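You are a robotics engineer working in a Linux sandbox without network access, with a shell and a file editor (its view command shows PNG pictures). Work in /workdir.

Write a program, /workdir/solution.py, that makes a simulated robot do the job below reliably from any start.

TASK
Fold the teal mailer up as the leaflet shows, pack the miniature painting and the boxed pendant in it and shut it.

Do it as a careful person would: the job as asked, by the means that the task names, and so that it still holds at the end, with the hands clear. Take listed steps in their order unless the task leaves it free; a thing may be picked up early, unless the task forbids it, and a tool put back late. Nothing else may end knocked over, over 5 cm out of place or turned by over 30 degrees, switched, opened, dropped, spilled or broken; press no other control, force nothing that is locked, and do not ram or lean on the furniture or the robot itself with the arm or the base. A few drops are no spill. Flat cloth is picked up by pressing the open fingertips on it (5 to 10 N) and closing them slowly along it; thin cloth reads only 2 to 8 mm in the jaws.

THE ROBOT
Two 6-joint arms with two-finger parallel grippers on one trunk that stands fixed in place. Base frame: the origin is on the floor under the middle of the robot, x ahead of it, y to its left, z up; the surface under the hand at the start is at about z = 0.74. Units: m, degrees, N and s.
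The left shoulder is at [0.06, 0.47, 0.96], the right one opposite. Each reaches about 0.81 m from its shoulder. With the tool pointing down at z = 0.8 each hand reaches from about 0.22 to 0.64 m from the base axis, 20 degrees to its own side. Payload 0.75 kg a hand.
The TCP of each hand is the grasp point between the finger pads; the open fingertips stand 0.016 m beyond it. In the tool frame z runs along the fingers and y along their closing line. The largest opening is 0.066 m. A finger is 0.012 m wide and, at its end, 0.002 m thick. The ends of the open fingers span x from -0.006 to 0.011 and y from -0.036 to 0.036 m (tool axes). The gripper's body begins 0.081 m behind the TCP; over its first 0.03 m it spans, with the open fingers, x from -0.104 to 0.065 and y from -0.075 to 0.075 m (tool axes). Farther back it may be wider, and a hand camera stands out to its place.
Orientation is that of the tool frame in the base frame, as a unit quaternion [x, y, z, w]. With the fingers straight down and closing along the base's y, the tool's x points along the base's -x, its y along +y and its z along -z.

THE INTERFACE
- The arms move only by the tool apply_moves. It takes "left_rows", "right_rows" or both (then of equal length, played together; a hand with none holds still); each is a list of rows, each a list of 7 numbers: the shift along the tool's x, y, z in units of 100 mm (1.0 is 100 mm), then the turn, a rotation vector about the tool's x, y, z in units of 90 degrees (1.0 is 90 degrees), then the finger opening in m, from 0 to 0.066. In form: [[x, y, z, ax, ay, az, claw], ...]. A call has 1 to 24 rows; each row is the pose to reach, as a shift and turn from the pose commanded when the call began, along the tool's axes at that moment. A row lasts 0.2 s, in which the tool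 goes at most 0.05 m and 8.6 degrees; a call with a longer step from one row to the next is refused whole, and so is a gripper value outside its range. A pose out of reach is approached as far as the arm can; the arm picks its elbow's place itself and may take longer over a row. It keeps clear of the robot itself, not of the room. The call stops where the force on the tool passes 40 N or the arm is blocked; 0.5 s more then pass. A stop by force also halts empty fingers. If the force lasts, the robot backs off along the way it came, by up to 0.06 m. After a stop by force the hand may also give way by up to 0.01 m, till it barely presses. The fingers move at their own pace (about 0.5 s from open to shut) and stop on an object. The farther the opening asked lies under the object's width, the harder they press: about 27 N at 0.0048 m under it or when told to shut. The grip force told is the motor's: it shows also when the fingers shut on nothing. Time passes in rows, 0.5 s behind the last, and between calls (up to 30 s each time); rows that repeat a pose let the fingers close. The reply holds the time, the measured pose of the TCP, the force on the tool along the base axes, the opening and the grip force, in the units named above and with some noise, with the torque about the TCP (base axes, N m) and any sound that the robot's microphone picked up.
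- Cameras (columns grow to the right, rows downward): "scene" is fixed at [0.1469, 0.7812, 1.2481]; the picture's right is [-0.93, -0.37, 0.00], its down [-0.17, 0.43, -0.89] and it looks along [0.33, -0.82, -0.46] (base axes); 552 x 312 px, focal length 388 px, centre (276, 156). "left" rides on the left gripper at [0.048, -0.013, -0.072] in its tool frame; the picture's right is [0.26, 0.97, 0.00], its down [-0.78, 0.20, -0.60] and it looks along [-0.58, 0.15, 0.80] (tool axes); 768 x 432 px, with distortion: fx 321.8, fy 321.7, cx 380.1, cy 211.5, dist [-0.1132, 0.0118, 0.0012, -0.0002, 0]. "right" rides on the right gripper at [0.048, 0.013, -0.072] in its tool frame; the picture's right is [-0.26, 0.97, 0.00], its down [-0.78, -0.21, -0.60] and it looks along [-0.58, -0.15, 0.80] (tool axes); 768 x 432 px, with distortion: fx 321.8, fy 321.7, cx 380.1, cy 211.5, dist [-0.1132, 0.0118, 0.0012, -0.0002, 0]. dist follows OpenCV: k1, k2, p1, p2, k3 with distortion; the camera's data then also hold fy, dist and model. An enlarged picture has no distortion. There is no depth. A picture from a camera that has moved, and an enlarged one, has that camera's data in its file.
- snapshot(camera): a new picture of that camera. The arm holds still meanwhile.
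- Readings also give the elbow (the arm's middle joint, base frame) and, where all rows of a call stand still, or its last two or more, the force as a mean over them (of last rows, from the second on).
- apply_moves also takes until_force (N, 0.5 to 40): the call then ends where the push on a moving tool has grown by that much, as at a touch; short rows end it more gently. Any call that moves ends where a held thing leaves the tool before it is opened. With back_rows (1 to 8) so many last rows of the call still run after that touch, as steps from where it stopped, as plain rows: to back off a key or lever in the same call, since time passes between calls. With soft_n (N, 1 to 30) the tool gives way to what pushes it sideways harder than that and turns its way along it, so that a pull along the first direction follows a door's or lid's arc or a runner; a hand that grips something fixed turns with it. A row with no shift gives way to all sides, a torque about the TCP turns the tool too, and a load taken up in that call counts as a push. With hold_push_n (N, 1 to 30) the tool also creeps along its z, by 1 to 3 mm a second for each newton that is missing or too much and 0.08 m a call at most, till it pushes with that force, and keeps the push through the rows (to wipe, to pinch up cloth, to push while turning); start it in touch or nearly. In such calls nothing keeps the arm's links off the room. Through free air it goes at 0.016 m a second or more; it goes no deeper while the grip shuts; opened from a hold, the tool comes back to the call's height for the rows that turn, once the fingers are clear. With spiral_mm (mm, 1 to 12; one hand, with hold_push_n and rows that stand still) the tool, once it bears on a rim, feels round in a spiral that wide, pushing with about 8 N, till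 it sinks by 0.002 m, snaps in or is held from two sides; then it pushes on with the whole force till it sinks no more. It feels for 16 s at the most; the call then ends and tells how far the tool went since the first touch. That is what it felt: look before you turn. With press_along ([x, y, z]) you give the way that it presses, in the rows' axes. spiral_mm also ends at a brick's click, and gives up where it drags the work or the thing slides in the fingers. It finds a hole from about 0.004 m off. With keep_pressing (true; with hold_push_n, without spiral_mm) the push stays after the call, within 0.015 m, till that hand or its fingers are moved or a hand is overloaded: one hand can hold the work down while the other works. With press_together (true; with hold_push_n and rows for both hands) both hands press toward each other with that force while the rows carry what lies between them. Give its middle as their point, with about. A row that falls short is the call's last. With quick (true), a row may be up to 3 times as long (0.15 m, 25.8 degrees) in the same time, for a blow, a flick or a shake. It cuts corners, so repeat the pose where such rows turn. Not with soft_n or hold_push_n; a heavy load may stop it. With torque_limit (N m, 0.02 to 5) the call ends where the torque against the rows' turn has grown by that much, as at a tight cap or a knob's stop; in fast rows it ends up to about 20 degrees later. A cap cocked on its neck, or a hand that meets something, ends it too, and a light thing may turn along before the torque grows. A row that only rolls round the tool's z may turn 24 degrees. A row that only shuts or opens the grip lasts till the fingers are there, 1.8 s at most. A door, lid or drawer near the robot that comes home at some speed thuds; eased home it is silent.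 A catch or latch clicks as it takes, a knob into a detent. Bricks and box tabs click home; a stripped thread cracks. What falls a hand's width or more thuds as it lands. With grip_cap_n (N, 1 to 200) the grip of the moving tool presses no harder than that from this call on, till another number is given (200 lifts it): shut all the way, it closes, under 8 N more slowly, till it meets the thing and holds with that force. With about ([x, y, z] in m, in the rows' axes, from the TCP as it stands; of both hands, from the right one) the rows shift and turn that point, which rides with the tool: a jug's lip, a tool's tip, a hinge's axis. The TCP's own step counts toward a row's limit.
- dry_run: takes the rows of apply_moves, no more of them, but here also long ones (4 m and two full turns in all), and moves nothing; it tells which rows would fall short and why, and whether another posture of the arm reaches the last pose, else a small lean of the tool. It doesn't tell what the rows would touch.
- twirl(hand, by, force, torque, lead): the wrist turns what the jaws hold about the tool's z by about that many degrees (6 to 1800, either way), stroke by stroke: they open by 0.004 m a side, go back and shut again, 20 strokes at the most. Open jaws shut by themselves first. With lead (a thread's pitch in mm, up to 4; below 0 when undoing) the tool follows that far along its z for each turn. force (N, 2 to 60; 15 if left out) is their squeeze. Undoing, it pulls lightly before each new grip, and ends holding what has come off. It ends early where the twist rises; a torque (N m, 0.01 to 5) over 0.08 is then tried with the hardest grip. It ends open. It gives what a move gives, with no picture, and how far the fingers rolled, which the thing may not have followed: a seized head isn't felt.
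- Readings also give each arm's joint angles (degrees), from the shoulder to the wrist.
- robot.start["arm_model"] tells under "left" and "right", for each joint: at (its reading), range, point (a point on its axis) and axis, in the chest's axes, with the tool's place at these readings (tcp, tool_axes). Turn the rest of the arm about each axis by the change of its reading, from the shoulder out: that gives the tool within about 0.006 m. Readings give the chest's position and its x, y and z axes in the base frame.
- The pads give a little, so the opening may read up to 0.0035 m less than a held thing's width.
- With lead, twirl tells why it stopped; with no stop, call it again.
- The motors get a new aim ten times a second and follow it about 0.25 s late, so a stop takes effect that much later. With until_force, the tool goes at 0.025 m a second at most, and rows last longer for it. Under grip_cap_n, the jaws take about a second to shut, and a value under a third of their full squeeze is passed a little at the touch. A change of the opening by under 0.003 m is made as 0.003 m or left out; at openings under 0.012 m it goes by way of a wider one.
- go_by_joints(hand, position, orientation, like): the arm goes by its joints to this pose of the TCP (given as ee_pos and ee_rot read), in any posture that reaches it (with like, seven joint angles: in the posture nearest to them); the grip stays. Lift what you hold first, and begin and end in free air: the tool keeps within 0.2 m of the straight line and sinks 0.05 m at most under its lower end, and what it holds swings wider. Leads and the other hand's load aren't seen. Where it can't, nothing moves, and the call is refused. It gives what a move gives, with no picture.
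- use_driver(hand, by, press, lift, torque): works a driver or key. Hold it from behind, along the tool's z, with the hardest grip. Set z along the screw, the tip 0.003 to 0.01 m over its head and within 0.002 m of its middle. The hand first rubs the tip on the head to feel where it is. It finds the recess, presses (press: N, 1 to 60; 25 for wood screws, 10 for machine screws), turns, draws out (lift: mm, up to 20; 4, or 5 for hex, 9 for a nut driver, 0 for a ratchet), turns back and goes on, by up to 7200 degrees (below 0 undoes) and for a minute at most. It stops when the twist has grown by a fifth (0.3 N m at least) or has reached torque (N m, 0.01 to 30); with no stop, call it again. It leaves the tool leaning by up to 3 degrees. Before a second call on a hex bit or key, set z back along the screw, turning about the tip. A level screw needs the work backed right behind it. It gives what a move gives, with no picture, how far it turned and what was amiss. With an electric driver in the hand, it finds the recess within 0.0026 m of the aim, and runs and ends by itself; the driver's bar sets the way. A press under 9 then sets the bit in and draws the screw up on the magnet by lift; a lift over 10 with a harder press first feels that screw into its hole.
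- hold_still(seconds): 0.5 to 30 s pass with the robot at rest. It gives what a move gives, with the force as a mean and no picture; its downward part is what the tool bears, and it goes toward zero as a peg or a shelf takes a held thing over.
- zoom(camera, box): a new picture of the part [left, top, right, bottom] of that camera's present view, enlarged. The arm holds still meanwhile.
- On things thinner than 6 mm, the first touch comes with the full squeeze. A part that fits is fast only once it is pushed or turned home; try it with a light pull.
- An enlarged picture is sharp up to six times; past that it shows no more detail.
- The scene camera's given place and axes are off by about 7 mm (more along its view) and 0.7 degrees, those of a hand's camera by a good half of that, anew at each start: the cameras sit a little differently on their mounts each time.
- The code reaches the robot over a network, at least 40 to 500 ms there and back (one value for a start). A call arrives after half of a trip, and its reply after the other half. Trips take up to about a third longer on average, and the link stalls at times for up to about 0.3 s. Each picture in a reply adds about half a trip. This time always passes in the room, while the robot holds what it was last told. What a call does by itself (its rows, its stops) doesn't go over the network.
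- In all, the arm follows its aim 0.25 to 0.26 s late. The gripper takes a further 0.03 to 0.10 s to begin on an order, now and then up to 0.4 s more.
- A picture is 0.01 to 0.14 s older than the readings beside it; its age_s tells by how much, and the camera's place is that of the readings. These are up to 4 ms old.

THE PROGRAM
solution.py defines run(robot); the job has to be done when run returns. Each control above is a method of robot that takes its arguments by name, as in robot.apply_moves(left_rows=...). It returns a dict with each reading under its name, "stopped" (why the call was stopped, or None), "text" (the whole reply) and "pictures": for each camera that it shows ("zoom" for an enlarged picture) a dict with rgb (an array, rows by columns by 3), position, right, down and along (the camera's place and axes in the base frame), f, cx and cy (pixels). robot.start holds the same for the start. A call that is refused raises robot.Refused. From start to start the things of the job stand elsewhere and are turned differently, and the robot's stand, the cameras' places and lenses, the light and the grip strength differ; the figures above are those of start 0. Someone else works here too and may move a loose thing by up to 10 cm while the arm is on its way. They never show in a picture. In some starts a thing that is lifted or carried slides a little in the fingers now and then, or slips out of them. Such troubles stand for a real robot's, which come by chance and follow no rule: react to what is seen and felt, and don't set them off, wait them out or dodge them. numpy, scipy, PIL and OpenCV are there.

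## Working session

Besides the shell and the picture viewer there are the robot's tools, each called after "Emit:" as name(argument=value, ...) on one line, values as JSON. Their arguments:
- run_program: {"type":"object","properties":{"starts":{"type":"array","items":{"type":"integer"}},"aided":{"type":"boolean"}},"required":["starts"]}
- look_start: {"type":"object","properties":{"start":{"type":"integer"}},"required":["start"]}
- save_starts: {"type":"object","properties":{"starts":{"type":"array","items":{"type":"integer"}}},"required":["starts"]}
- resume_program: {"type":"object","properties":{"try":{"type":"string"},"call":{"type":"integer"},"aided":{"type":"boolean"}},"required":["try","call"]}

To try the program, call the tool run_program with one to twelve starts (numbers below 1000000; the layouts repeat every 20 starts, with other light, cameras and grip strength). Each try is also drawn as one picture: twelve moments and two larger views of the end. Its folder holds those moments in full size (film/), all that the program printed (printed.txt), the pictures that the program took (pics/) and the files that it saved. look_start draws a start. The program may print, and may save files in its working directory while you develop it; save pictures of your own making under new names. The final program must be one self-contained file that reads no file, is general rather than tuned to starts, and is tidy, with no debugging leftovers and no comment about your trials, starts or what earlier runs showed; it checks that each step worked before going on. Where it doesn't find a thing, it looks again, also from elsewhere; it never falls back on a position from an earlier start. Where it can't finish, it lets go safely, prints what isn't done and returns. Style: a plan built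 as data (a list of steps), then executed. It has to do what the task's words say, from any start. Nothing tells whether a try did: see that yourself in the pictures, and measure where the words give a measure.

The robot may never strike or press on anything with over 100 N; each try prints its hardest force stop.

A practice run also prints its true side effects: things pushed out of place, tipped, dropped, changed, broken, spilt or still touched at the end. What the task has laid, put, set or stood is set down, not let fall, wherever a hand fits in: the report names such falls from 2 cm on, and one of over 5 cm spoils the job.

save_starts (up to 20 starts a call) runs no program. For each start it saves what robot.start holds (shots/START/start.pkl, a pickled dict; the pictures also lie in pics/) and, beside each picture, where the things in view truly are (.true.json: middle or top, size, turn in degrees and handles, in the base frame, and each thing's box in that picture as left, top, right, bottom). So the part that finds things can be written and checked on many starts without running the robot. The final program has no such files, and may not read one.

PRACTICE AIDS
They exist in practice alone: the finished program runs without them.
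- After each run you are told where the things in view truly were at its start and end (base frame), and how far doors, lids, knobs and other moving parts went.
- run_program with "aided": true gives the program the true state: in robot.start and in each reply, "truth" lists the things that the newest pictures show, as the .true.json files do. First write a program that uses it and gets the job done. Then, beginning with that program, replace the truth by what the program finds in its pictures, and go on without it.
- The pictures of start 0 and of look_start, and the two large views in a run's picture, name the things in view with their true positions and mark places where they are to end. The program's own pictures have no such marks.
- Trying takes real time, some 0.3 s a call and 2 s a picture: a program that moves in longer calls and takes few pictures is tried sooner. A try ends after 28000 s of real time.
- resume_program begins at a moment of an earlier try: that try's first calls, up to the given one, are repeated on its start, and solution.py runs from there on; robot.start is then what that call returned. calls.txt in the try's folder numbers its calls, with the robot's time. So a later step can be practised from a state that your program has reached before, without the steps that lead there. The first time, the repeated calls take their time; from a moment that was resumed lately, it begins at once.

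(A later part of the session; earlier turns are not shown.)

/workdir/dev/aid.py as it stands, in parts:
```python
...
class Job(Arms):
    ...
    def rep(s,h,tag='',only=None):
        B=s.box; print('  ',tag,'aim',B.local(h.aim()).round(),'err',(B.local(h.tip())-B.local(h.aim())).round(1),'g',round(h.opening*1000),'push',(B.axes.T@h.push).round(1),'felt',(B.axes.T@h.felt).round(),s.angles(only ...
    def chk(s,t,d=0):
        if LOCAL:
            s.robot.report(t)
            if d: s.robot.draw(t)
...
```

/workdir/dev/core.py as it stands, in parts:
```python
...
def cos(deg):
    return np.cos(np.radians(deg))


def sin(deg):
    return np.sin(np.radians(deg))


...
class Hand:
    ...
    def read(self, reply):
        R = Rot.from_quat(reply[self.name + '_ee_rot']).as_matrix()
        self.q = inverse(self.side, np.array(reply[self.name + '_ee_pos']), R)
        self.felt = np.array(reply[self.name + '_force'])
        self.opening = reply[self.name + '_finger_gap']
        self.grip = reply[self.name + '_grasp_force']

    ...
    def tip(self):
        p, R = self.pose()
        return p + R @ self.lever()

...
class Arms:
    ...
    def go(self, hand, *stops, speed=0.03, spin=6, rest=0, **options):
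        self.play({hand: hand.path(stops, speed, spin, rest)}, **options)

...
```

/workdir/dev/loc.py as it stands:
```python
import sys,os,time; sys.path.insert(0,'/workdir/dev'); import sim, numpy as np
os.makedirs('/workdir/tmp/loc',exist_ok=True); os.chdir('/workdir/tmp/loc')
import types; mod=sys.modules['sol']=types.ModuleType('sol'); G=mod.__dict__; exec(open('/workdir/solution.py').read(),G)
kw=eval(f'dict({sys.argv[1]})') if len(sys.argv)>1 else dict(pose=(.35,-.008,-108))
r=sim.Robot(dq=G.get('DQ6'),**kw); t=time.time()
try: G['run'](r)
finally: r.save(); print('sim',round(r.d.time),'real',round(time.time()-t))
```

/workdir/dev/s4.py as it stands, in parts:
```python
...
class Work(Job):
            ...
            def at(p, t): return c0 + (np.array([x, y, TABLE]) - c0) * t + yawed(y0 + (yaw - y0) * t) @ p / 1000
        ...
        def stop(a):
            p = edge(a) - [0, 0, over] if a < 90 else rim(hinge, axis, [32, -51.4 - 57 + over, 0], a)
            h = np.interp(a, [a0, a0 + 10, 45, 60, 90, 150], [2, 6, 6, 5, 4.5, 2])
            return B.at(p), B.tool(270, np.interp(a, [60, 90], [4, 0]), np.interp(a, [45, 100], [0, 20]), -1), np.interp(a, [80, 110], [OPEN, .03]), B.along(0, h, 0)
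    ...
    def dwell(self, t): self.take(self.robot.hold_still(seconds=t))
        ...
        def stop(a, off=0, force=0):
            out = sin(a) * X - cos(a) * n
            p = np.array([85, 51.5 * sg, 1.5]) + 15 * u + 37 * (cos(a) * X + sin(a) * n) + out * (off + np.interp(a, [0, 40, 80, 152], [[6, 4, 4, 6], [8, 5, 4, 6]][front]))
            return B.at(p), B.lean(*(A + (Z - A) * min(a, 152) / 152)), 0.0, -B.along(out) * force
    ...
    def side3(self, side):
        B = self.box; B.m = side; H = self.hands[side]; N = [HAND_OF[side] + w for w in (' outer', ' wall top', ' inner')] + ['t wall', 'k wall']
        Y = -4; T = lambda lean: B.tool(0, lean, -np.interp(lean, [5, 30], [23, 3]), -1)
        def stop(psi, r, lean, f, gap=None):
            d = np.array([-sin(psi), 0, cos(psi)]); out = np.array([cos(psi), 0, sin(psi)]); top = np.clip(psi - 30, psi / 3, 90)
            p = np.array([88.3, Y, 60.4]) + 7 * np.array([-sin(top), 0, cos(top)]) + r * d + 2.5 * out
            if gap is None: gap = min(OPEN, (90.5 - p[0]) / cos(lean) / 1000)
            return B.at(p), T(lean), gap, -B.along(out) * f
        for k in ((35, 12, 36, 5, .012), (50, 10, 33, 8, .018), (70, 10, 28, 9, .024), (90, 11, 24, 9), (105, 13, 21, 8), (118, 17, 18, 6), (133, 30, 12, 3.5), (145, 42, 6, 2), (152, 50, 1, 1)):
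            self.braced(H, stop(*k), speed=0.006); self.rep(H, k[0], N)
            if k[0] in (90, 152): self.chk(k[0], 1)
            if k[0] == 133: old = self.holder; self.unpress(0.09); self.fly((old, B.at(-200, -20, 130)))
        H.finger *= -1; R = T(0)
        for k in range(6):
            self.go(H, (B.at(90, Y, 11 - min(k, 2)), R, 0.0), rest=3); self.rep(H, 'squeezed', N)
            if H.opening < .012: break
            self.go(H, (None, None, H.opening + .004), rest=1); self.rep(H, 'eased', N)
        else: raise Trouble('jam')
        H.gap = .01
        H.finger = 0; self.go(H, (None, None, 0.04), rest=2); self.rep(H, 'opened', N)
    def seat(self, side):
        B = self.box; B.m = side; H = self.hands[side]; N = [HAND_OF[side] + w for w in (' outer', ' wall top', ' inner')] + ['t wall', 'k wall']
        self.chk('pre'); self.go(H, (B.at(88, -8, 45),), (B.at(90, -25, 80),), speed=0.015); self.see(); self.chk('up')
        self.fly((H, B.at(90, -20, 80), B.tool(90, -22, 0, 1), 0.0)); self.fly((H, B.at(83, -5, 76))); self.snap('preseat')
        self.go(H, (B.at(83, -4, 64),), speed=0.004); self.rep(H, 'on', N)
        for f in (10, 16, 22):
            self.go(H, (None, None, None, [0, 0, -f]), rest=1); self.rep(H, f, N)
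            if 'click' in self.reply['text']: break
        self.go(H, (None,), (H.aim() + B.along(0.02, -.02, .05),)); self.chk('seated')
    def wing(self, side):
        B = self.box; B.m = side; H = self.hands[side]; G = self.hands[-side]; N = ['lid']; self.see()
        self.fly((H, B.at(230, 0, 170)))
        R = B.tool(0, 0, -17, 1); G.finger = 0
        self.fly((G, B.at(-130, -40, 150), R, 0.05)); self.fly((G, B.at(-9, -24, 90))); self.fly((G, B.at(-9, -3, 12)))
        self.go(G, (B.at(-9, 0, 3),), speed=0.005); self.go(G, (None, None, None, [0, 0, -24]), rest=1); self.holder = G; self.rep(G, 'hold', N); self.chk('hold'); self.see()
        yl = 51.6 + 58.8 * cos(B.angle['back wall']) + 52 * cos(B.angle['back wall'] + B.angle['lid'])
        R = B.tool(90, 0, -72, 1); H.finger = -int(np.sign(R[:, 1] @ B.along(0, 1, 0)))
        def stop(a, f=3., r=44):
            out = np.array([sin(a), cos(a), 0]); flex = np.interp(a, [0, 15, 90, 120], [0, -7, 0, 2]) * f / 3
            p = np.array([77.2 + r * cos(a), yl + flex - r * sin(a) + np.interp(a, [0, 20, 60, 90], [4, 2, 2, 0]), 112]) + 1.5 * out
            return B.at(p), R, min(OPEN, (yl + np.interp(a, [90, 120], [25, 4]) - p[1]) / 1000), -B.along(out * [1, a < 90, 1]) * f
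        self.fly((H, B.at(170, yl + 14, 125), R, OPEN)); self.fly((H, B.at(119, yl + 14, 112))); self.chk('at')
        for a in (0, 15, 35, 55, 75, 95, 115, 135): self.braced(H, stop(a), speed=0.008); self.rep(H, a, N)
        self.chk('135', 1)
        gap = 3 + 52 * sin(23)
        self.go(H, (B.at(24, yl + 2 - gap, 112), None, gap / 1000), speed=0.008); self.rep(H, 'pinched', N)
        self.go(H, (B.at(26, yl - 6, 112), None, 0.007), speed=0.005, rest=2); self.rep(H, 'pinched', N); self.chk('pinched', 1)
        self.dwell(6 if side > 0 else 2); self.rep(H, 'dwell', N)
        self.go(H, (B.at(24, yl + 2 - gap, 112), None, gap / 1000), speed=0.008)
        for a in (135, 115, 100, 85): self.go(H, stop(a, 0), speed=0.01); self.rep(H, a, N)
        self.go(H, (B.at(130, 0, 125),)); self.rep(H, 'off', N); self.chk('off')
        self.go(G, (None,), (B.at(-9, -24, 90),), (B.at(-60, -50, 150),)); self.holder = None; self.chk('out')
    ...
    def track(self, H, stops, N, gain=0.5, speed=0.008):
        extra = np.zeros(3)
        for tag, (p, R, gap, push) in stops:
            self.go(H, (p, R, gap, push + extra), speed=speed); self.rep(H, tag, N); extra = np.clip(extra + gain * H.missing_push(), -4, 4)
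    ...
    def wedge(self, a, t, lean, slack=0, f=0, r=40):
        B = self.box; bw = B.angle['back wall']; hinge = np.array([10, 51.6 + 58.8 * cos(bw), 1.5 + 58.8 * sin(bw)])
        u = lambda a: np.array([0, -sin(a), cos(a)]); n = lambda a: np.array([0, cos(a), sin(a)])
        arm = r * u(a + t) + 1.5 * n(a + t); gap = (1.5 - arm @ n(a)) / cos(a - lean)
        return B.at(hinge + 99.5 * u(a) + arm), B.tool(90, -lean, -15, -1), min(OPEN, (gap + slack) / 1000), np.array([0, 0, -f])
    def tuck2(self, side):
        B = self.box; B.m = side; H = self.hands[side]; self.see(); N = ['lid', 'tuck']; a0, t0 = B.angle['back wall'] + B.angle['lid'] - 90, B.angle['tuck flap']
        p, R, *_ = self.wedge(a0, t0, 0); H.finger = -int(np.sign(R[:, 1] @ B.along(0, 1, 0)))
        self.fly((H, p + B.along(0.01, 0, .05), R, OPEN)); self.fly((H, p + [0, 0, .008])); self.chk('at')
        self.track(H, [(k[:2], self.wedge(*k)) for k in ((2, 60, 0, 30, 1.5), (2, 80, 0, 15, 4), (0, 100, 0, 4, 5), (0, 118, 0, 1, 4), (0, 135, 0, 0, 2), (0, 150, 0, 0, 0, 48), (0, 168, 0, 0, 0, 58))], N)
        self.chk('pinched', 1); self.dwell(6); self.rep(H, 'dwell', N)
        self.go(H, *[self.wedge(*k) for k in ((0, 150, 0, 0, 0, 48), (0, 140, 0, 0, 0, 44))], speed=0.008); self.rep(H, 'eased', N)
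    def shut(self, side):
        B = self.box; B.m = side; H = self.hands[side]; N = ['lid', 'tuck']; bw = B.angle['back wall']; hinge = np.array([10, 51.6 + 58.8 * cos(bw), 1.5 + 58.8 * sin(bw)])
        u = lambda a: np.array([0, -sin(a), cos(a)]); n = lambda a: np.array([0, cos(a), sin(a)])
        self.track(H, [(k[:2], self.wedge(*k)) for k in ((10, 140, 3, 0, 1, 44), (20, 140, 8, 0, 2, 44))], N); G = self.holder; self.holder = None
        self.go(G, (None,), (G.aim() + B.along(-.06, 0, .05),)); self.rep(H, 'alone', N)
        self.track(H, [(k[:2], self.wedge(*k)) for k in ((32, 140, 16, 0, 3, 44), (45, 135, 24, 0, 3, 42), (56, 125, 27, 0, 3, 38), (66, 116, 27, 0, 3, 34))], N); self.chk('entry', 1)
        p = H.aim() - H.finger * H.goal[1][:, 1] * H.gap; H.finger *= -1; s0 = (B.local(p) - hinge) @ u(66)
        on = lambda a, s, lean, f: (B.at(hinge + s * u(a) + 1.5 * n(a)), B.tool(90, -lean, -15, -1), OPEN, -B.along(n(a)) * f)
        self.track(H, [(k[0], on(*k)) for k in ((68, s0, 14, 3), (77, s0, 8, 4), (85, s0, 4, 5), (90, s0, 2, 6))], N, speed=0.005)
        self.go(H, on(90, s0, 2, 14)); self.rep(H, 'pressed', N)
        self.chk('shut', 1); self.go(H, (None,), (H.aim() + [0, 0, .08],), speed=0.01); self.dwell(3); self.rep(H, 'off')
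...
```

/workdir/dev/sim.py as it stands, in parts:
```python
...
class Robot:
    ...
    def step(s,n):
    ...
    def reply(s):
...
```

View /workdir/tmp/m.png

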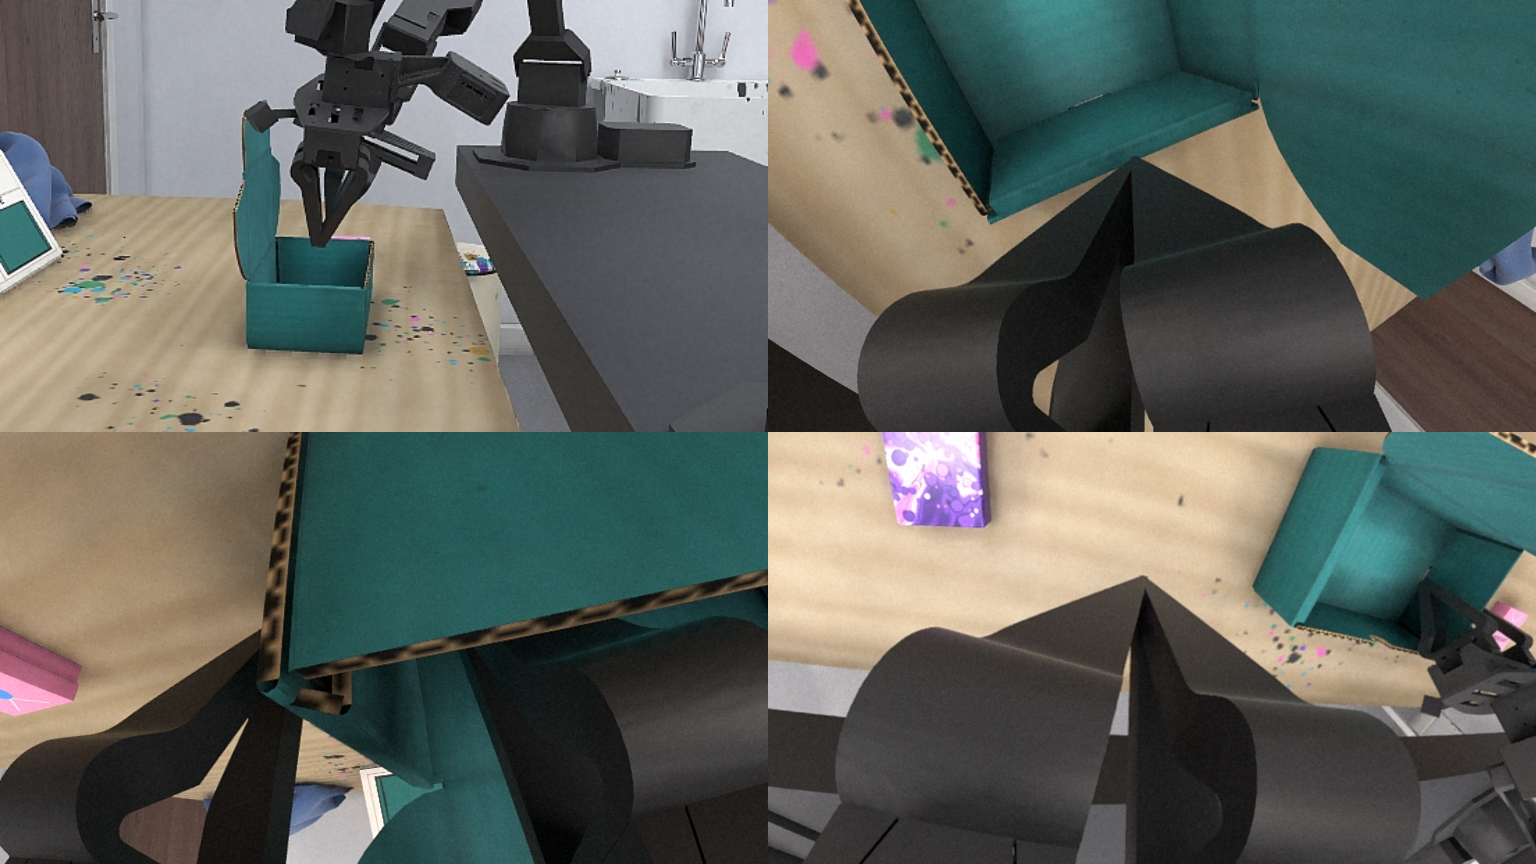

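```bash
cd /workdir
python3 - <<'E'
import pickle,numpy as np,cv2
for run,side in (('037','left'),('038','left'),('040','right'),('041','right')):
    L=pickle.load(open(f'/workdir/runs/{run}_start6/log.pkl','rb')); print(run); last=None
    for r in L:
        T={t['name'].replace('teal mailer ',''):t for t in r.get('truth',[])}
        try: o,t,i=[T[f'{side} {n}']['now'] for n in('outer wall','wall top','inner wall')]
        except KeyError: continue
        if o+t+i<235 or (o,t,i)==last: continue
        last=(o,t,i); R=np.radians
        hx=88.3+58.9*np.cos(R(o))+7*np.cos(R(o+t)); hz=1.5+58.9*np.sin(R(o))+7*np.sin(R(o+t))
        print('  ',round(r['clock']),o,t,i,'tab',round(hx+59.8*np.cos(R(o+t+i)),1),round(hz+59.8*np.sin(R(o+t+i)),1),'gap',r[side+'_finger_gap'],r[side+'_grasp_force'],[T.get(f'{side} {e} ear',{}).get('now') for e in('front','back')],[T.get(f'{e} wall',{}).get('now') for e in('front','back')],'click' in r['text'])
S=pickle.load(open('/workdir/runs/041_start6/snappreseat.pkl','rb'))
im=S['pics']['right']['rgb'][60:160,250:420]; cv2.imwrite('/workdir/tmp/m.png',cv2.resize(im,None,fx=5,fy=5,interpolation=cv2.INTER_CUBIC)[...,::-1])
E
```

```text
037
   361 88.6 89.8 62.3 tab 53.5 8.4 gap 0.0276 1.6 [89.5, 89.5] [83.4, 83.2] False
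   362 89.1 90.0 73.6 tab 64.4 3.4 gap 0.0196 4.8 [89.8, 89.8] [83.4, 83.3] False
   364 89.8 69.9 108.7 tab 80.3 3.1 gap 0.0109 0.0 [89.4, 89.4] [83.4, 82.0] False
   366 89.9 70.4 109.7 tab 81.8 3.0 gap 0.0084 20.3 [89.5, 89.5] [83.4, 82.0] False
   368 90.0 73.1 107.1 tab 81.8 2.6 gap 0.0084 20.6 [89.5, 89.5] [83.4, 82.0] False
   369 89.9 73.8 106.4 tab 81.8 2.6 gap 0.0084 20.5 [89.5, 89.5] [83.4, 82.0] False
   371 89.7 73.9 105.1 tab 80.5 2.6 gap 0.0203 0.0 [89.4, 89.4] [83.4, 82.0] False
038
   371 89.7 73.9 105.1 tab 80.5 2.6 gap 0.0203 0.1 [89.4, 89.4] [83.4, 82.0] False
   381 89.6 77.1 102.0 tab 80.5 2.2 gap 0.0 25.2 [89.4, 89.4] [83.4, 82.0] False
   382 89.6 79.0 100.2 tab 80.6 2.0 gap 0.0 25.6 [89.4, 89.4] [83.4, 82.1] False
   383 89.6 80.4 98.8 tab 80.6 1.8 gap 0.0 25.7 [89.4, 89.5] [84.9, 82.2] True
   384 90.1 86.5 92.8 tab 80.6 1.0 gap 0.0 25.4 [89.6, 89.6] [88.4, 86.4] False
   385 90.2 88.0 91.3 tab 80.6 0.8 gap 0.0 25.7 [89.7, 89.8] [88.4, 86.5] False
   386 90.1 92.9 86.4 tab 80.6 0.2 gap 0.0 26.0 [89.7, 89.8] [88.4, 86.6] False
   388 89.5 93.7 85.6 tab 80.6 0.2 gap 0.0 26.2 [89.4, 89.4] [88.4, 87.9] False
040
   460 88.8 98.3 53.9 tab 53.6 7.2 gap 0.0339 0.7 [89.3, 89.3] [88.6, 88.5] False
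   462 89.9 70.9 109.2 tab 81.8 2.9 gap 0.008 33.0 [89.5, 89.5] [88.6, 88.5] False
   463 89.8 69.9 108.7 tab 80.3 3.1 gap 0.0403 0.0 [89.5, 89.5] [88.6, 88.5] False
   467 89.9 69.9 108.7 tab 80.3 3.0 gap 0.0 24.9 [89.5, 89.5] [88.6, 88.5] False
   468 90.4 69.3 109.2 tab 80.2 3.0 gap 0.0 24.9 [90.0, 90.1] [88.6, 88.5] False
   470 89.8 69.7 108.7 tab 80.1 3.1 gap 0.0 24.7 [89.5, 89.5] [88.6, 88.5] False
   479 89.8 69.6 108.8 tab 80.1 3.1 gap 0.0 24.5 [89.5, 89.5] [88.6, 88.5] False
   486 89.8 69.6 108.6 tab 79.9 3.1 gap 0.0196 0.0 [89.5, None] [88.7, 89.0] False
041
   460 88.7 98.2 50.5 tab 50.5 9.2 gap 0.0333 1.2 [89.3, 89.3] [88.6, 88.5] False
   462 88.8 98.3 54.8 tab 54.4 6.8 gap 0.0339 1.5 [89.4, 89.3] [88.6, 88.5] False
   463 90.0 70.1 110.0 tab 81.8 3.0 gap 0.008 27.3 [89.5, 89.5] [88.6, 88.5] False
   465 89.8 69.8 109.0 tab 80.5 3.1 gap 0.0403 0.1 [89.5, 89.5] [88.6, 88.5] False
   475 89.8 70.2 108.5 tab 80.4 3.0 gap 0.0 22.7 [89.5, 89.5] [88.6, 88.5] False
   476 89.8 70.4 108.2 tab 80.2 3.0 gap 0.0 22.8 [89.5, 89.5] [88.6, 88.5] False
   477 89.8 70.6 107.9 tab 80.1 3.0 gap 0.0 23.0 [89.5, 89.5] [88.6, 88.5] False
   479 89.8 69.9 108.5 tab 80.1 3.1 gap 0.0 23.1 [89.5, 89.5] [88.6, 88.5] False
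   489 89.8 69.6 108.8 tab 80.1 3.1 gap 0.0 23.1 [89.5, 89.5] [88.7, 88.5] False
   493 89.8 69.6 108.7 tab 80.0 3.1 gap 0.0661 0.0 [89.5, 89.5] [88.7, 88.6] False
   494 89.8 69.6 108.6 tab 79.9 3.1 gap 0.0661 0.1 [89.5, 89.5] [88.7, 88.6] False
   497 89.8 69.8 108.4 tab 79.9 3.1 gap 0.0395 0.1 [89.5, 89.5] [88.7, 90.5] False
   498 90.0 69.6 108.5 tab 79.8 3.1 gap 0.0511 0.1 [89.5, 89.5] [88.7, 90.1] False
```

View /workdir/tmp/m.png

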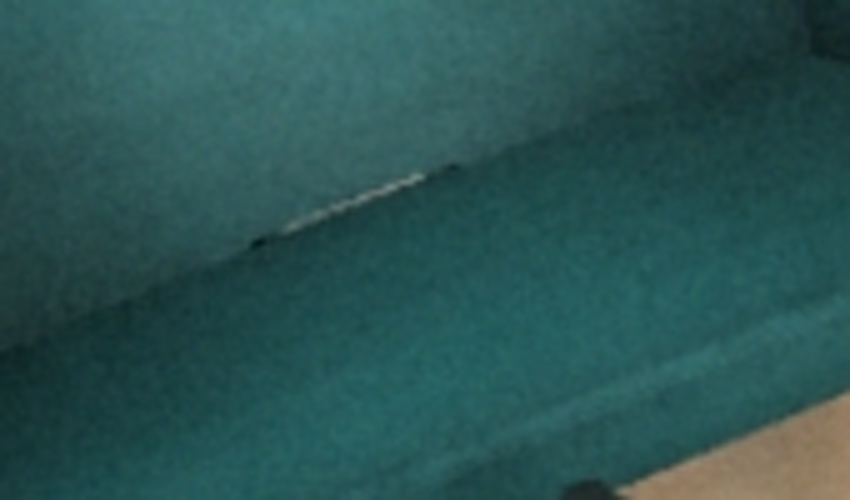

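```bash
cd /workdir; sed -n '/def side3/,/^PLAN/p' runs/037_start6/solution.py | cut -c1-250; grep -v NOTE runs/037_start6/printed.txt | tail -12 | cut -c1-200; grep -v NOTE runs/038_start6/printed.txt | head -16| cut -c1-200
```

```text
    def side3(self, side):
        B = self.box; B.m = side; H = self.hands[side]; N = [HAND_OF[side] + w for w in (' outer', ' wall top', ' inner')] + ['t wall', 'k wall']
        Y = -4; T = lambda lean: B.tool(0, lean, -np.interp(lean, [5, 30], [23, 3]), -1)
        def stop(psi, r, lean, f, gap=None):
            d = np.array([-sin(psi), 0, cos(psi)]); out = np.array([cos(psi), 0, sin(psi)]); top = np.clip(psi - 30, psi / 3, 90)
            p = np.array([88.3, Y, 60.4]) + 7 * np.array([-sin(top), 0, cos(top)]) + r * d + 2.5 * out
            if gap is None: gap = min(OPEN, (90.5 - p[0]) / cos(lean) / 1000)
            return B.at(p), T(lean), gap, -B.along(out) * f
        for k in ((35, 12, 36, 5, .012), (50, 10, 33, 8, .018), (70, 10, 28, 9, .024), (90, 11, 24, 9), (105, 13, 21, 8), (118, 17, 18, 6), (135, 27, 12, 3.5), (150, 35, 7, 2), (165, 38, 2, 1), (180, 38, 0, 0)):
            self.braced(H, stop(*k), speed=0.006); self.rep(H, k[0], N)
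            if k[0] in (90, 150): self.chk(k[0], 1)
            if k[0] == 135: old = self.holder; self.unpress(0.09); self.fly((old, B.at(-200, -20, 130)))
        H.squeeze = 0.004; self.go(H, (None,), rest=3); self.rep(H, 'squeezed', N); self.pic(HAND_OF[side])
        self.go(H, (H.aim() - [0, 0, .005], None, None, [0, 0, -12]), speed=0.002, rest=2); self.rep(H, 'pressed', N); self.go(H, (None,)); H.squeeze = 0
        H.finger = 0; self.go(H, (None, None, 0.02), rest=2); self.rep(H, 'opened', N); self.pic(HAND_OF[-side])
PLAN = [('drag', 0.355, 0.0, -90), ('front1',), ('front2',), ('back1',), ('back2',), ('back3',),
   70 aim [75. -4. 72.] err [-2.5 -2.8 -2.7] g 22 push [-3.1  0.  -8.5] felt [ 4. -1.  8.] [360.   2.] y-91 t0 bw=81 fw=84 liw=41 low=88 lwt=43
   90 aim [71. -4. 66.] err [ 1.4 -3.  -7.4] g 22 push [-0.  0. -9.] felt [ 6. -6.  8.] [360.   2.] y-91 t0 bw=82 fw=84 liw=37 low=87 lwt=76
   105 aim [68. -4. 61.] err [-0.3 -3.  -3.5] g 22 push [ 2.1 -0.  -7.7] felt [ 4. -6. 12.] [360.   2.] y-91 t0 bw=83 fw=84 liw=41 low=91 lwt=74
   118 aim [65. -4. 55.] err [ 3.9  0.1 -5. ] g 27 push [ 2.8 -0.  -5.3] felt [ 3. -3.  5.] [360.   2.] y-91 t0 bw=83 fw=84 liw=52 low=88 lwt=83
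   135 aim [60. -4. 43.] err [ 4.7  1.3 -2.9] g 30 push [ 2.5 -0.  -2.5] felt [ 6. -4.  5.] [360.   2.] y-91 t0 bw=83 fw=84 liw=56 low=88 lwt=89
   150 aim [62. -4. 31.] err [ 4.8  2.2 -2.6] g 28 push [ 1.7 -0.  -1. ] felt [ 5. -3.  3.] [361.   6.] y-91 t0 bw=83 fw=83 liw=62 low=89 lwt=90
   165 aim [69. -4. 24.] err [1.4 2.2 1.8] g 20 push [ 1.  -0.  -0.3] felt [ 8. -4.  7.] [361.   3.] y-91 t0 bw=83 fw=83 liw=74 low=89 lwt=90
   180 aim [79. -4. 22.] err [ 1.1  0.9 -0.3] g 11 push [0. 0. 0.] felt [ 3. -1.  0.] [361.   4.] y-91 t0 bw=82 fw=83 liw=109 low=90 lwt=70
   squeezed aim [79. -4. 22.] err [ 1.   0.9 -0.2] g 8 push [0. 0. 0.] felt [ 1. -0.  0.] [361.   3.] y-91 t0 bw=82 fw=83 liw=110 low=90 lwt=70
   pressed aim [79. -4. 17.] err [-0.9  1.7  4.1] g 8 push [  0.   0. -12.] felt [ 8. -5. 18.] [362.   1.] y-91 t0 bw=82 fw=83 liw=107 low=90 lwt=73
   opened aim [85. -4. 17.] err [-3.   1.1  3.5] g 20 push [0. 0. 0.] felt [ 3. -1.  3.] [363.   1.] y-91 t0 bw=82 fw=83 liw=105 low=90 lwt=74
== step 16 done, call 192, t 371 [363.   1.] y-91 t0 bw=82 fw=83 lbe=89 lfe=89 liw=105 low=90 lwt=74 rbe=91 rfe=90
   wide aim [86. -7. 17.] err [-3.2  1.1  2.9] g 40 push [0. 0. 0.] felt [ 4. -2.  2.] [363.   1.] y-91 t0 bw=82 fw=83 liw=105 low=90 lwt=74
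   up aim [86. -7. 82.] err [ 0.3 -1.5  1. ] g 40 push [0. 0. 0.] felt [ 0.  1. -6.] [363.   1.] y-91 t0 bw=82 fw=83 liw=105 low=90 lwt=74
   waited aim [86. -7. 82.] err [-0.7 -1.3  2.4] g 40 push [0. 0. 0.] felt [ 0.  1. -6.] [363.   1.] y-91 t0 bw=82 fw=83 liw=105 low=90 lwt=74
   on aim [83. -4. 64.] err [ 2.3 -0.9 -0.1] g 0 push [0. 0. 0.] felt [ 5. -4.  6.] [363.   1.] y-91 t0 bw=82 fw=83 liw=102 low=90 lwt=77
   4 aim [83. -4. 64.] err [ 1.7 -0.7 -0.3] g 0 push [ 0.  0. -4.] felt [ 3. -2.  8.] [363.   0.] y-91 t0 bw=82 fw=83 liw=100 low=90 lwt=79
   8 aim [83. -4. 64.] err [ 1.7 -0.7 -0.5] g 0 push [ 0.  0. -8.] felt [ 2. -2. 12.] [363.   0.] y-91 t0 bw=82 fw=85 liw=99 low=90 lwt=80
   12 aim [83. -4. 64.] err [ 1.1 -0.7 -1.1] g 0 push [  0.   0. -12.] felt [ 3. -2. 18.] [363.   0.] y-91 t0 bw=86 fw=88 liw=93 low=90 lwt=86
   16 aim [83. -4. 64.] err [ 0.9 -0.7 -1.2] g 0 push [  0.   0. -16.] felt [ 3. -2. 20.] [363.   0.] y-91 t0 bw=86 fw=88 liw=91 low=90 lwt=88
   22 aim [83. -4. 64.] err [ 0.9 -0.8 -1.6] g 0 push [  0.   0. -22.] felt [ 2. -2. 24.] [363.   0.] y-91 t0 bw=87 fw=88 liw=86 low=90 lwt=93
   off aim [83. -4. 94.] err [-0.3 -0.2  0.6] g 0 push [0. 0. 0.] felt [-1.  0. -5.] [363.   1.] y-92 t0 bw=88 fw=88 liw=86 low=90 lwt=94
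== step 17 done, call 208, t 392 [363.   1.] y-92 t0 bw=88 fw=88 lbe=89 lfe=89 liw=86 low=90 lwt=94 rbe=91 rfe=90
```

```bash
cd /workdir
python3 - <<'E'
s=open('dev/s4.py').read()
s=s.replace("""        H.gap = .01
        H.finger = 0; self.go(H, (None, None, 0.04), rest=2)""","""        p = H.tip()
        for f in (16, 24): self.go(H, (p - [0, 0, .002], None, None, [0, 0, -f]), rest=2); self.rep(H, f, N)
        H.gap = .01
        H.finger = 0; self.go(H, (None, None, 0.02, [0, 0, -3]), (None, None, .04), rest=1)""")
s=s.replace("""        for f in (10, 16, 22):
            self.go(H, (None, None, None, [0, 0, -f]), rest=1); self.rep(H, f, N)
            if 'click' in self.reply['text']: break
""","""        for f in (10, 16, 22): self.go(H, (None, None, None, [0, 0, -f]), rest=1); self.rep(H, f, N)
""")
s=s.replace("self.dwell(6 if side > 0 else 2); self.rep(H, 'dwell', N)\n","")
s=s.replace("self.chk('pinched', 1)\n                self.go(H, (B.at(24,","self.chk('pinched', 1)\n        self.go(H, (B.at(24,")
s=s.replace("        for a in (135, 115, 100, 85): self.go(H, stop(a, 0), speed=0.01); self.rep(H, a, N)\n","        self.go(H, *[stop(a, 0) for a in (135, 115, 100, 85)], speed=0.01); self.rep(H, 85, N)\n")
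a=s.index("        self.track(H, [(k[:2], self.wedge(*k)) for k in ((2, 60"); b=s.index("    def shut(")
s=s[:a]+"""        self.track(H, [(k[:2], self.wedge(*k)) for k in ((2, 60, 0, 30, 1.5), (3, 80, 0, 15, 4), (5, 98, 0, 4, 5), (8, 108, 2, 0, 5))], N)
"""+s[b:]
s=s.replace("((10, 140, 3, 0, 1, 44), (20, 140, 8, 0, 2, 44))","((14, 109, 4, 0, 5), (20, 109, 8, 0, 5))")
s=s.replace("((32, 140, 16, 0, 3, 44), (45, 135, 24, 0, 3, 42), (56, 125, 27, 0, 3, 38), (66, 116, 27, 0, 3, 34))","((32, 110, 14, 0, 5), (44, 111, 20, 0, 5), (54, 112, 25, 0, 5, 38), (60, 112, 27, 0, 5, 37), (66, 112, 27, 0, 5, 35))")
s=s.replace("hinge = np.array([10, 51.6","hinge = np.array([2, 51.6")
s=s.replace("self.go(H, on(90, s0, 2, 14)); self.rep(H, 'pressed', N)","self.go(H, on(91, s0, 2, 10)); self.dwell(5); self.rep(H, 'pressed', N)")
open('dev/s4.py','w').write(s)
E
sed -n '/def wing(/,/def pack/p' dev/s4.py | tail -9 | cut -c1-160
cat dev/core.py dev/aid.py dev/s4.py > solution.py
SOFT=.9 FROM=26 TO=29 python3 dev/loc.py "pose=(.36,0,-91),angles={'front wall':88,'back wall':88,'ear':90,'outer wall':90,'wall top':90,'inner wall':90,'lid wing':97}" | cut -c1-210
```

```text
        self.chk('135', 1)
        gap = 3 + 52 * sin(23)
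        self.go(H, (B.at(24, yl + 2 - gap, 112), None, gap / 1000), speed=0.008); self.rep(H, 'pinched', N)
        self.go(H, (B.at(26, yl - 6, 112), None, 0.007), speed=0.005, rest=2); self.rep(H, 'pinched', N); self.chk('pinched', 1)
        self.go(H, (B.at(24, yl + 2 - gap, 112), None, gap / 1000), speed=0.008)
        self.go(H, *[stop(a, 0) for a in (135, 115, 100, 85)], speed=0.01); self.rep(H, 85, N)
        self.go(H, (B.at(130, 0, 125),)); self.rep(H, 'off', N); self.chk('off')
        self.go(G, (None,), (B.at(-9, -24, 90),), (B.at(-60, -50, 150),)); self.holder = None; self.chk('out')
    def pack(self, side, name, x):
   hold aim [-79. -25.  67.] err [ 0.6 -0.7 -0.4] g 28 push [  0.   0. -15.] felt [ 1.  0. 14.] [360.   0.] y-91 t0 llw=97 rlw=97
    hold touch ['l:left wall top'] near [] 
    at touch ['l:left wall top'] near [] 
   grip aim [  5.  57. 182.] err [ 0.2 -0.2 -2.8] g 2 push [0. 0. 0.] felt [ 0.  1. -1.] [360.   0.] y-91 t0 llw=97 rlw=97
   30 aim [  5.  36. 178.] err [-1.7 -8.1 -7.7] g 1 push [ 0.  0. -4.] felt [-4.  2.  3.] [359.  -7.] y-94 t2 llw=97 l=8 rlw=97 tf=21
   60 aim [  5.  28. 170.] err [-1.3 -6.  -7.2] g 3 push [ 0.  0. -4.] felt [-1. -0. -1.] [356. -12.] y-97 t2 llw=97 l=11 rlw=97 tf=50
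   87 aim [  5.  26. 160.] err [ 1.6  0.7 -1.2] g 3 push [ 0.  0. -4.] felt [ 2. -2.  5.] [359. -11.] y-100 t0 llw=97 l=10 rlw=97 tf=79
    rolled touch ['r:tuck flap', 'l:left wall top', 'r:lid'] near ['right cam|tuck flap 3', 'right cam|right lid wing 4'] 
   off aim [ 26. -10. 208.] err [-0.6 -0.3  3. ] g 20 push [0. 0. 0.] felt [-0.  0.  0.] [325. -28.] y-116 t18 llw=97 rlw=97 tf=43
    off touch ['r:tuck flap', 'l:left wall top', 'l:front wall'] near ['right cam|tuck flap -0', 'right cam|right lid wing 8', 'right rail|tuck flap 19'] 
== step 27 done, call 15, t 25 [325. -28.] y-116 t18 bw=92 fw=91 lbe=90 lfe=90 liw=90 llw=97 low=89 lwt=88 rbe=90 rfe=90 riw=90 rlw=97 row=89 rwt=88 tf=43
    at touch ['l:front wall', 'l:left wall top', 'r:tuck flap'] near [] 
   (2, 60) aim [  2.  12. 180.] err [ 0.5 -1.2 -1.6] g 65 push [ 0.   0.  -1.5] felt [0. 0. 0.] [327. -28.] y-115 t22 llw=97 rlw=97 tf=42
   (3, 80) aim [  2.   5. 166.] err [ 1.  -1.2 -3.2] g 56 push [ 0.   0.2 -3.4] felt [-0. -0.  1.] [326. -29.] y-116 t20 llw=97 rlw=95 tf=42
   (5, 98) aim [  2.   2. 152.] err [ 1.2  0.9 -2.7] g 46 push [ 0.2  0.3 -3.1] felt [-0.  0.  1.] [324. -30.] y-117 t19 llw=97 l=2 rlw=94 tf=42
   (8, 108) aim [  2.  -0. 143.] err [ 0.9  1.6 -1.5] g 40 push [ 0.2  0.2 -2. ] felt [-0.  0.  1.] [315. -31.] y-122 t18 llw=97 l=2 rlw=94 tf=42
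== step 28 done, call 21, t 32 [315. -31.] y-122 t18 bw=91 fw=87 lbe=90 lfe=90 liw=90 llw=97 low=89 lwt=88 l=2 rbe=90 rfe=90 riw=90 rlw=94 row=89 rwt=88 tf=42
   (14, 109) aim [  2.  -8. 136.] err [ 2.1  2.6 -4.1] g 41 push [ 0.  0. -5.] felt [1. 1. 3.] [307. -30.] y-127 t18 llw=97 l=4 rlw=94 tf=43
   (20, 109) aim [  2. -16. 130.] err [ 1.5  5.9 -1.2] g 41 push [-0.  -0.3 -3.4] felt [1. 1. 3.] [306. -30.] y-127 t18 llw=97 l=8 rlw=95 tf=44
   alone aim [  2. -16. 130.] err [ 1.8 -1.3 -4. ] g 41 push [-0.  -0.3 -3.4] felt [ 0. -0.  0.] [311.  10.] y-126 t0 llw=97 rlw=96 tf=41
   (32, 110) aim [  2. -29. 114.] err [ 3.  -0.7 -6.1] g 42 push [ 0.  0. -5.] felt [0. 0. 0.] [301.  17.] y-128 t0 llw=97 rlw=97 tf=42
   (44, 111) aim [  2. -37.  96.] err [-0.7 -0.4  1.7] g 43 push [ 0.   0.1 -2.5] felt [ 1. -0.  4.] [297.  21.] y-128 t0 llw=97 l=7 rlw=97 tf=48
   (54, 112) aim [  2. -41.  82.] err [-2.8 -3.   7.9] g 44 push [-0.1  0.1 -3.2] felt [-0. -1. 11.] [295.  21.] y-127 t0 llw=97 l=14 rlw=97 tf=54
   (60, 112) aim [  2. -43.  74.] err [-1.7 -8.2  3.6] g 45 push [-1.5  0.6 -7.2] felt [ 1. -3. 10.] [302.  18.] y-122 t0 llw=97 l=26 rlw=97 tf=49
   (66, 112) aim [  2. -44.  66.] err [-3.5 -4.3  8.4] g 46 push [-2.   1.6 -9. ] felt [ 4. -2. 16.] [305.  19.] y-121 t0 llw=97 l=26 rlw=97 tf=52
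    entry touch ['l:front wall', 'l:left wall top', 'r:right lid wing', 'r:lid', 'r:tuck flap'] near ['right rail|tuck flap -0', 'right cam|tuck flap 3', 'right cam|right lid wing 9', 'right cam|lid 10', 'right
   68 aim [ 2. -5. 84.] err [-0.9 -0.3  4. ] g 66 push [-0.  -1.1 -2.8] felt [1. 1. 4.] [302.  28.] y-121 t0 llw=97 l=15 rlw=97 tf=60
   77 aim [ 2. -8. 75.] err [-0.8 -0.2  4.1] g 66 push [-1.2 -0.7 -6.2] felt [2. 1. 6.] [300.  34.] y-122 t0 llw=97 l=15 rlw=97 tf=62
   85 aim [  2. -10.  67.] err [-1.   2.4  0.8] g 66 push [-2.6 -0.1 -9. ] felt [ 3.  1. 12.] [301.  40.] y-123 t0 llw=97 l=10 rlw=97 tf=79
   90 aim [  2. -10.  62.] err [-2.1  2.7  3.4] g 66 push [-2.   0.  -9.9] felt [ 2.  3. 12.] [306.  45.] y-125 t0 llw=97 l=8 rlw=97 tf=80
   pressed aim [  2. -10.  61.] err [-0.2 -0.   1. ] g 66 push [  0.    0.2 -10. ] felt [ 4. -0. 16.] [311.  54.] y-127 t0 llw=97 l=9 rlw=97 tf=78
    shut touch ['r:lid', 'r:right lid wing', 'r:tuck flap'] near ['right rail|tuck flap -1', 'right rail|lid 1', 'right rail|right lid wing 6', 'right d405|tuck flap 9', 'right cam|right lid wing 9'] 
   off aim [  2. -10. 141.] err [-0.4  0.2  2.6] g 66 push [0. 0. 0.] felt [0. 0. 0.] [314.  62.] y-129 t0 bw=92 fw=88 lbe=90 lfe=90 liw=90 llw=97 low=89 lwt=88 l=8 rbe=90 rfe=90 riw=89 rlw=97 row=89 rwt=88 tf=
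== step 29 done, call 37, t 55 [314.  62.] y-129 t0 bw=92 fw=88 lbe=90 lfe=90 liw=90 llw=97 low=89 lwt=88 l=8 rbe=90 rfe=90 riw=89 rlw=97 row=89 rwt=88 tf=43
sim 55 real 6
```

```bash
cd /workdir; SOFT=.9 FROM=27 TO=29 PRE="B=w.box; G=w.hands[-1]; w.fly((G,B.at(-130,-25,110),B.tool(90,0,63,1),.028),(w.hands[1],B.at(26,-10,215),B.tool(90,-40,-22,-1),.02)); w.fly((G,B.at(-79,-25,78))); w.go(G,(B.at(-79,-25,67),),speed=.004); w.go(G,(None,None,None,[0,0,-15])); w.holder=G" python3 dev/loc.py "pose=(.36,0,-91),angles={'front wall':88,'back wall':88,'ear':90,'outer wall':90,'wall top':90,'inner wall':90,'lid wing':97,'tuck flap':49}" | cut -c1-230
```

```text
    at touch ['l:left wall top'] near [] 
   (2, 60) aim [  2.  15. 180.] err [ 0.2 -0.3  4.4] g 65 push [ 0.   0.  -1.5] felt [0. 0. 1.] [360.   0.] y-91 t0 llw=97 l=2 rlw=97 tf=53
   (3, 80) aim [  2.   9. 166.] err [ 0.2 -0.7  2.5] g 56 push [-1.   0.6 -5.7] felt [ 1. -0.  4.] [360.   0.] y-91 t0 llw=97 l=7 rlw=97 tf=70
   (5, 98) aim [  2.   5. 152.] err [ 0.2 -1.3  3.3] g 46 push [-1.9  1.2 -7.9] felt [ 3. -2.  7.] [360.   0.] y-91 t0 llw=97 l=9 rlw=97 tf=92
   (8, 108) aim [  2.   3. 143.] err [ 0.2 -0.   2.5] g 40 push [-3.4  2.1 -9. ] felt [ 3. -2.  7.] [360.   0.] y-91 t0 llw=97 l=11 rlw=97 tf=108
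== step 28 done, call 11, t 17 [360.   0.] y-91 t0 bw=91 fw=88 lbe=90 lfe=90 liw=87 llw=97 low=90 lwt=93 l=11 rbe=90 rfe=90 riw=90 rlw=97 row=90 rwt=90 tf=108
   (14, 109) aim [  2.  -5. 136.] err [ 0.3 -1.   5.7] g 41 push [ 0.  0. -5.] felt [ 2. -2.  6.] [360.   0.] y-91 t0 llw=97 l=16 rlw=97 tf=104
   (20, 109) aim [  2. -13. 130.] err [-1.1 -4.3  1.7] g 41 push [-2.2  1.4 -7.9] felt [ 3. -3.  6.] [360.   0.] y-91 t0 llw=97 l=24 rlw=97 tf=107
   alone aim [  2. -13. 130.] err [-2.4 -4.8  1.9] g 41 push [-2.2  1.4 -7.9] felt [ 1. -1.  4.] [367.   1.] y-90 t0 llw=97 l=25 rlw=97 tf=98
   (32, 110) aim [  2. -25. 114.] err [-2.1 -4.4  3.3] g 42 push [ 0.  0. -5.] felt [ 0. -1.  5.] [370.   1.] y-90 t0 llw=97 l=36 rlw=97 tf=94
   (44, 111) aim [  2. -34.  96.] err [ 0.1 -1.   0. ] g 43 push [-1.4  1.4 -7. ] felt [-0. -1.  3.] [384.  -1.] y-90 t0 llw=97 l=53 rlw=97 tf=77
   (54, 112) aim [  2. -38.  82.] err [ 0.9 -0.9 -3.7] g 43 push [-1.9  1.8 -7.4] felt [-0. -1.  3.] [387.  -2.] y-90 t0 llw=97 l=65 rlw=97 tf=69
   (60, 112) aim [  2. -39.  74.] err [ 0.8 -0.3 -1.8] g 44 push [-1.1  1.3 -5.5] felt [ 0. -1.  3.] [388.  -2.] y-90 t0 llw=97 l=68 rlw=97 tf=67
   (66, 112) aim [  2. -40.  66.] err [ 0.6  0.3 -0.7] g 44 push [-1.   1.3 -4.8] felt [ 0. -1.  3.] [390.  -2.] y-90 t0 llw=97 l=73 rlw=97 tf=62
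    entry touch ['l:left wall top', 'r:tuck flap', 'r:lid'] near [] 
   68 aim [ 2. -2. 84.] err [-0.1  0.3  0.9] g 66 push [ 0.  -1.1 -2.8] felt [0. 1. 3.] [383.  -1.] y-91 t0 llw=97 l=72 rlw=97 tf=61
   77 aim [ 2. -5. 75.] err [-0.3 -0.8 -0.8] g 66 push [-0.2 -0.8 -4.3] felt [-0.  1.  3.] [382.  -1.] y-91 t0 llw=97 l=80 rlw=97 tf=61
   85 aim [ 2. -6. 67.] err [-0.2 -0.1  1.2] g 66 push [ 0.1 -0.4 -4.9] felt [ 1. -0.  6.] [381.  -1.] y-91 t0 llw=97 l=85 rlw=97 tf=57
   90 aim [ 2. -6. 62.] err [-1.4  1.1  5.7] g 66 push [-0.4  0.3 -6.7] felt [ 3. -2. 12.] [382.   0.] y-91 t0 llw=97 l=85 rlw=97 tf=52
   pressed aim [ 2. -7. 61.] err [-1.4  1.1  6.4] g 66 push [  0.    0.2 -10. ] felt [ 4. -2. 16.] [382.   0.] y-91 t0 llw=97 l=85 rlw=97 tf=49
    shut touch ['r:lid'] near [] 
   off aim [  2.  -7. 141.] err [0.5 2.7 5.3] g 66 push [0. 0. 0.] felt [0. 0. 0.] [366.  -2.] y-92 t0 bw=92 fw=88 lbe=90 lfe=90 liw=90 llw=97 low=90 lwt=87 l=47 rbe=90 rfe=90 riw=90 rlw=97 row=89 rwt=87 tf=61
== step 29 done, call 27, t 39 [366.  -2.] y-92 t0 bw=92 fw=88 lbe=90 lfe=90 liw=90 llw=97 low=90 lwt=87 l=47 rbe=90 rfe=90 riw=90 rlw=97 row=89 rwt=87 tf=61
sim 39 real 3
```

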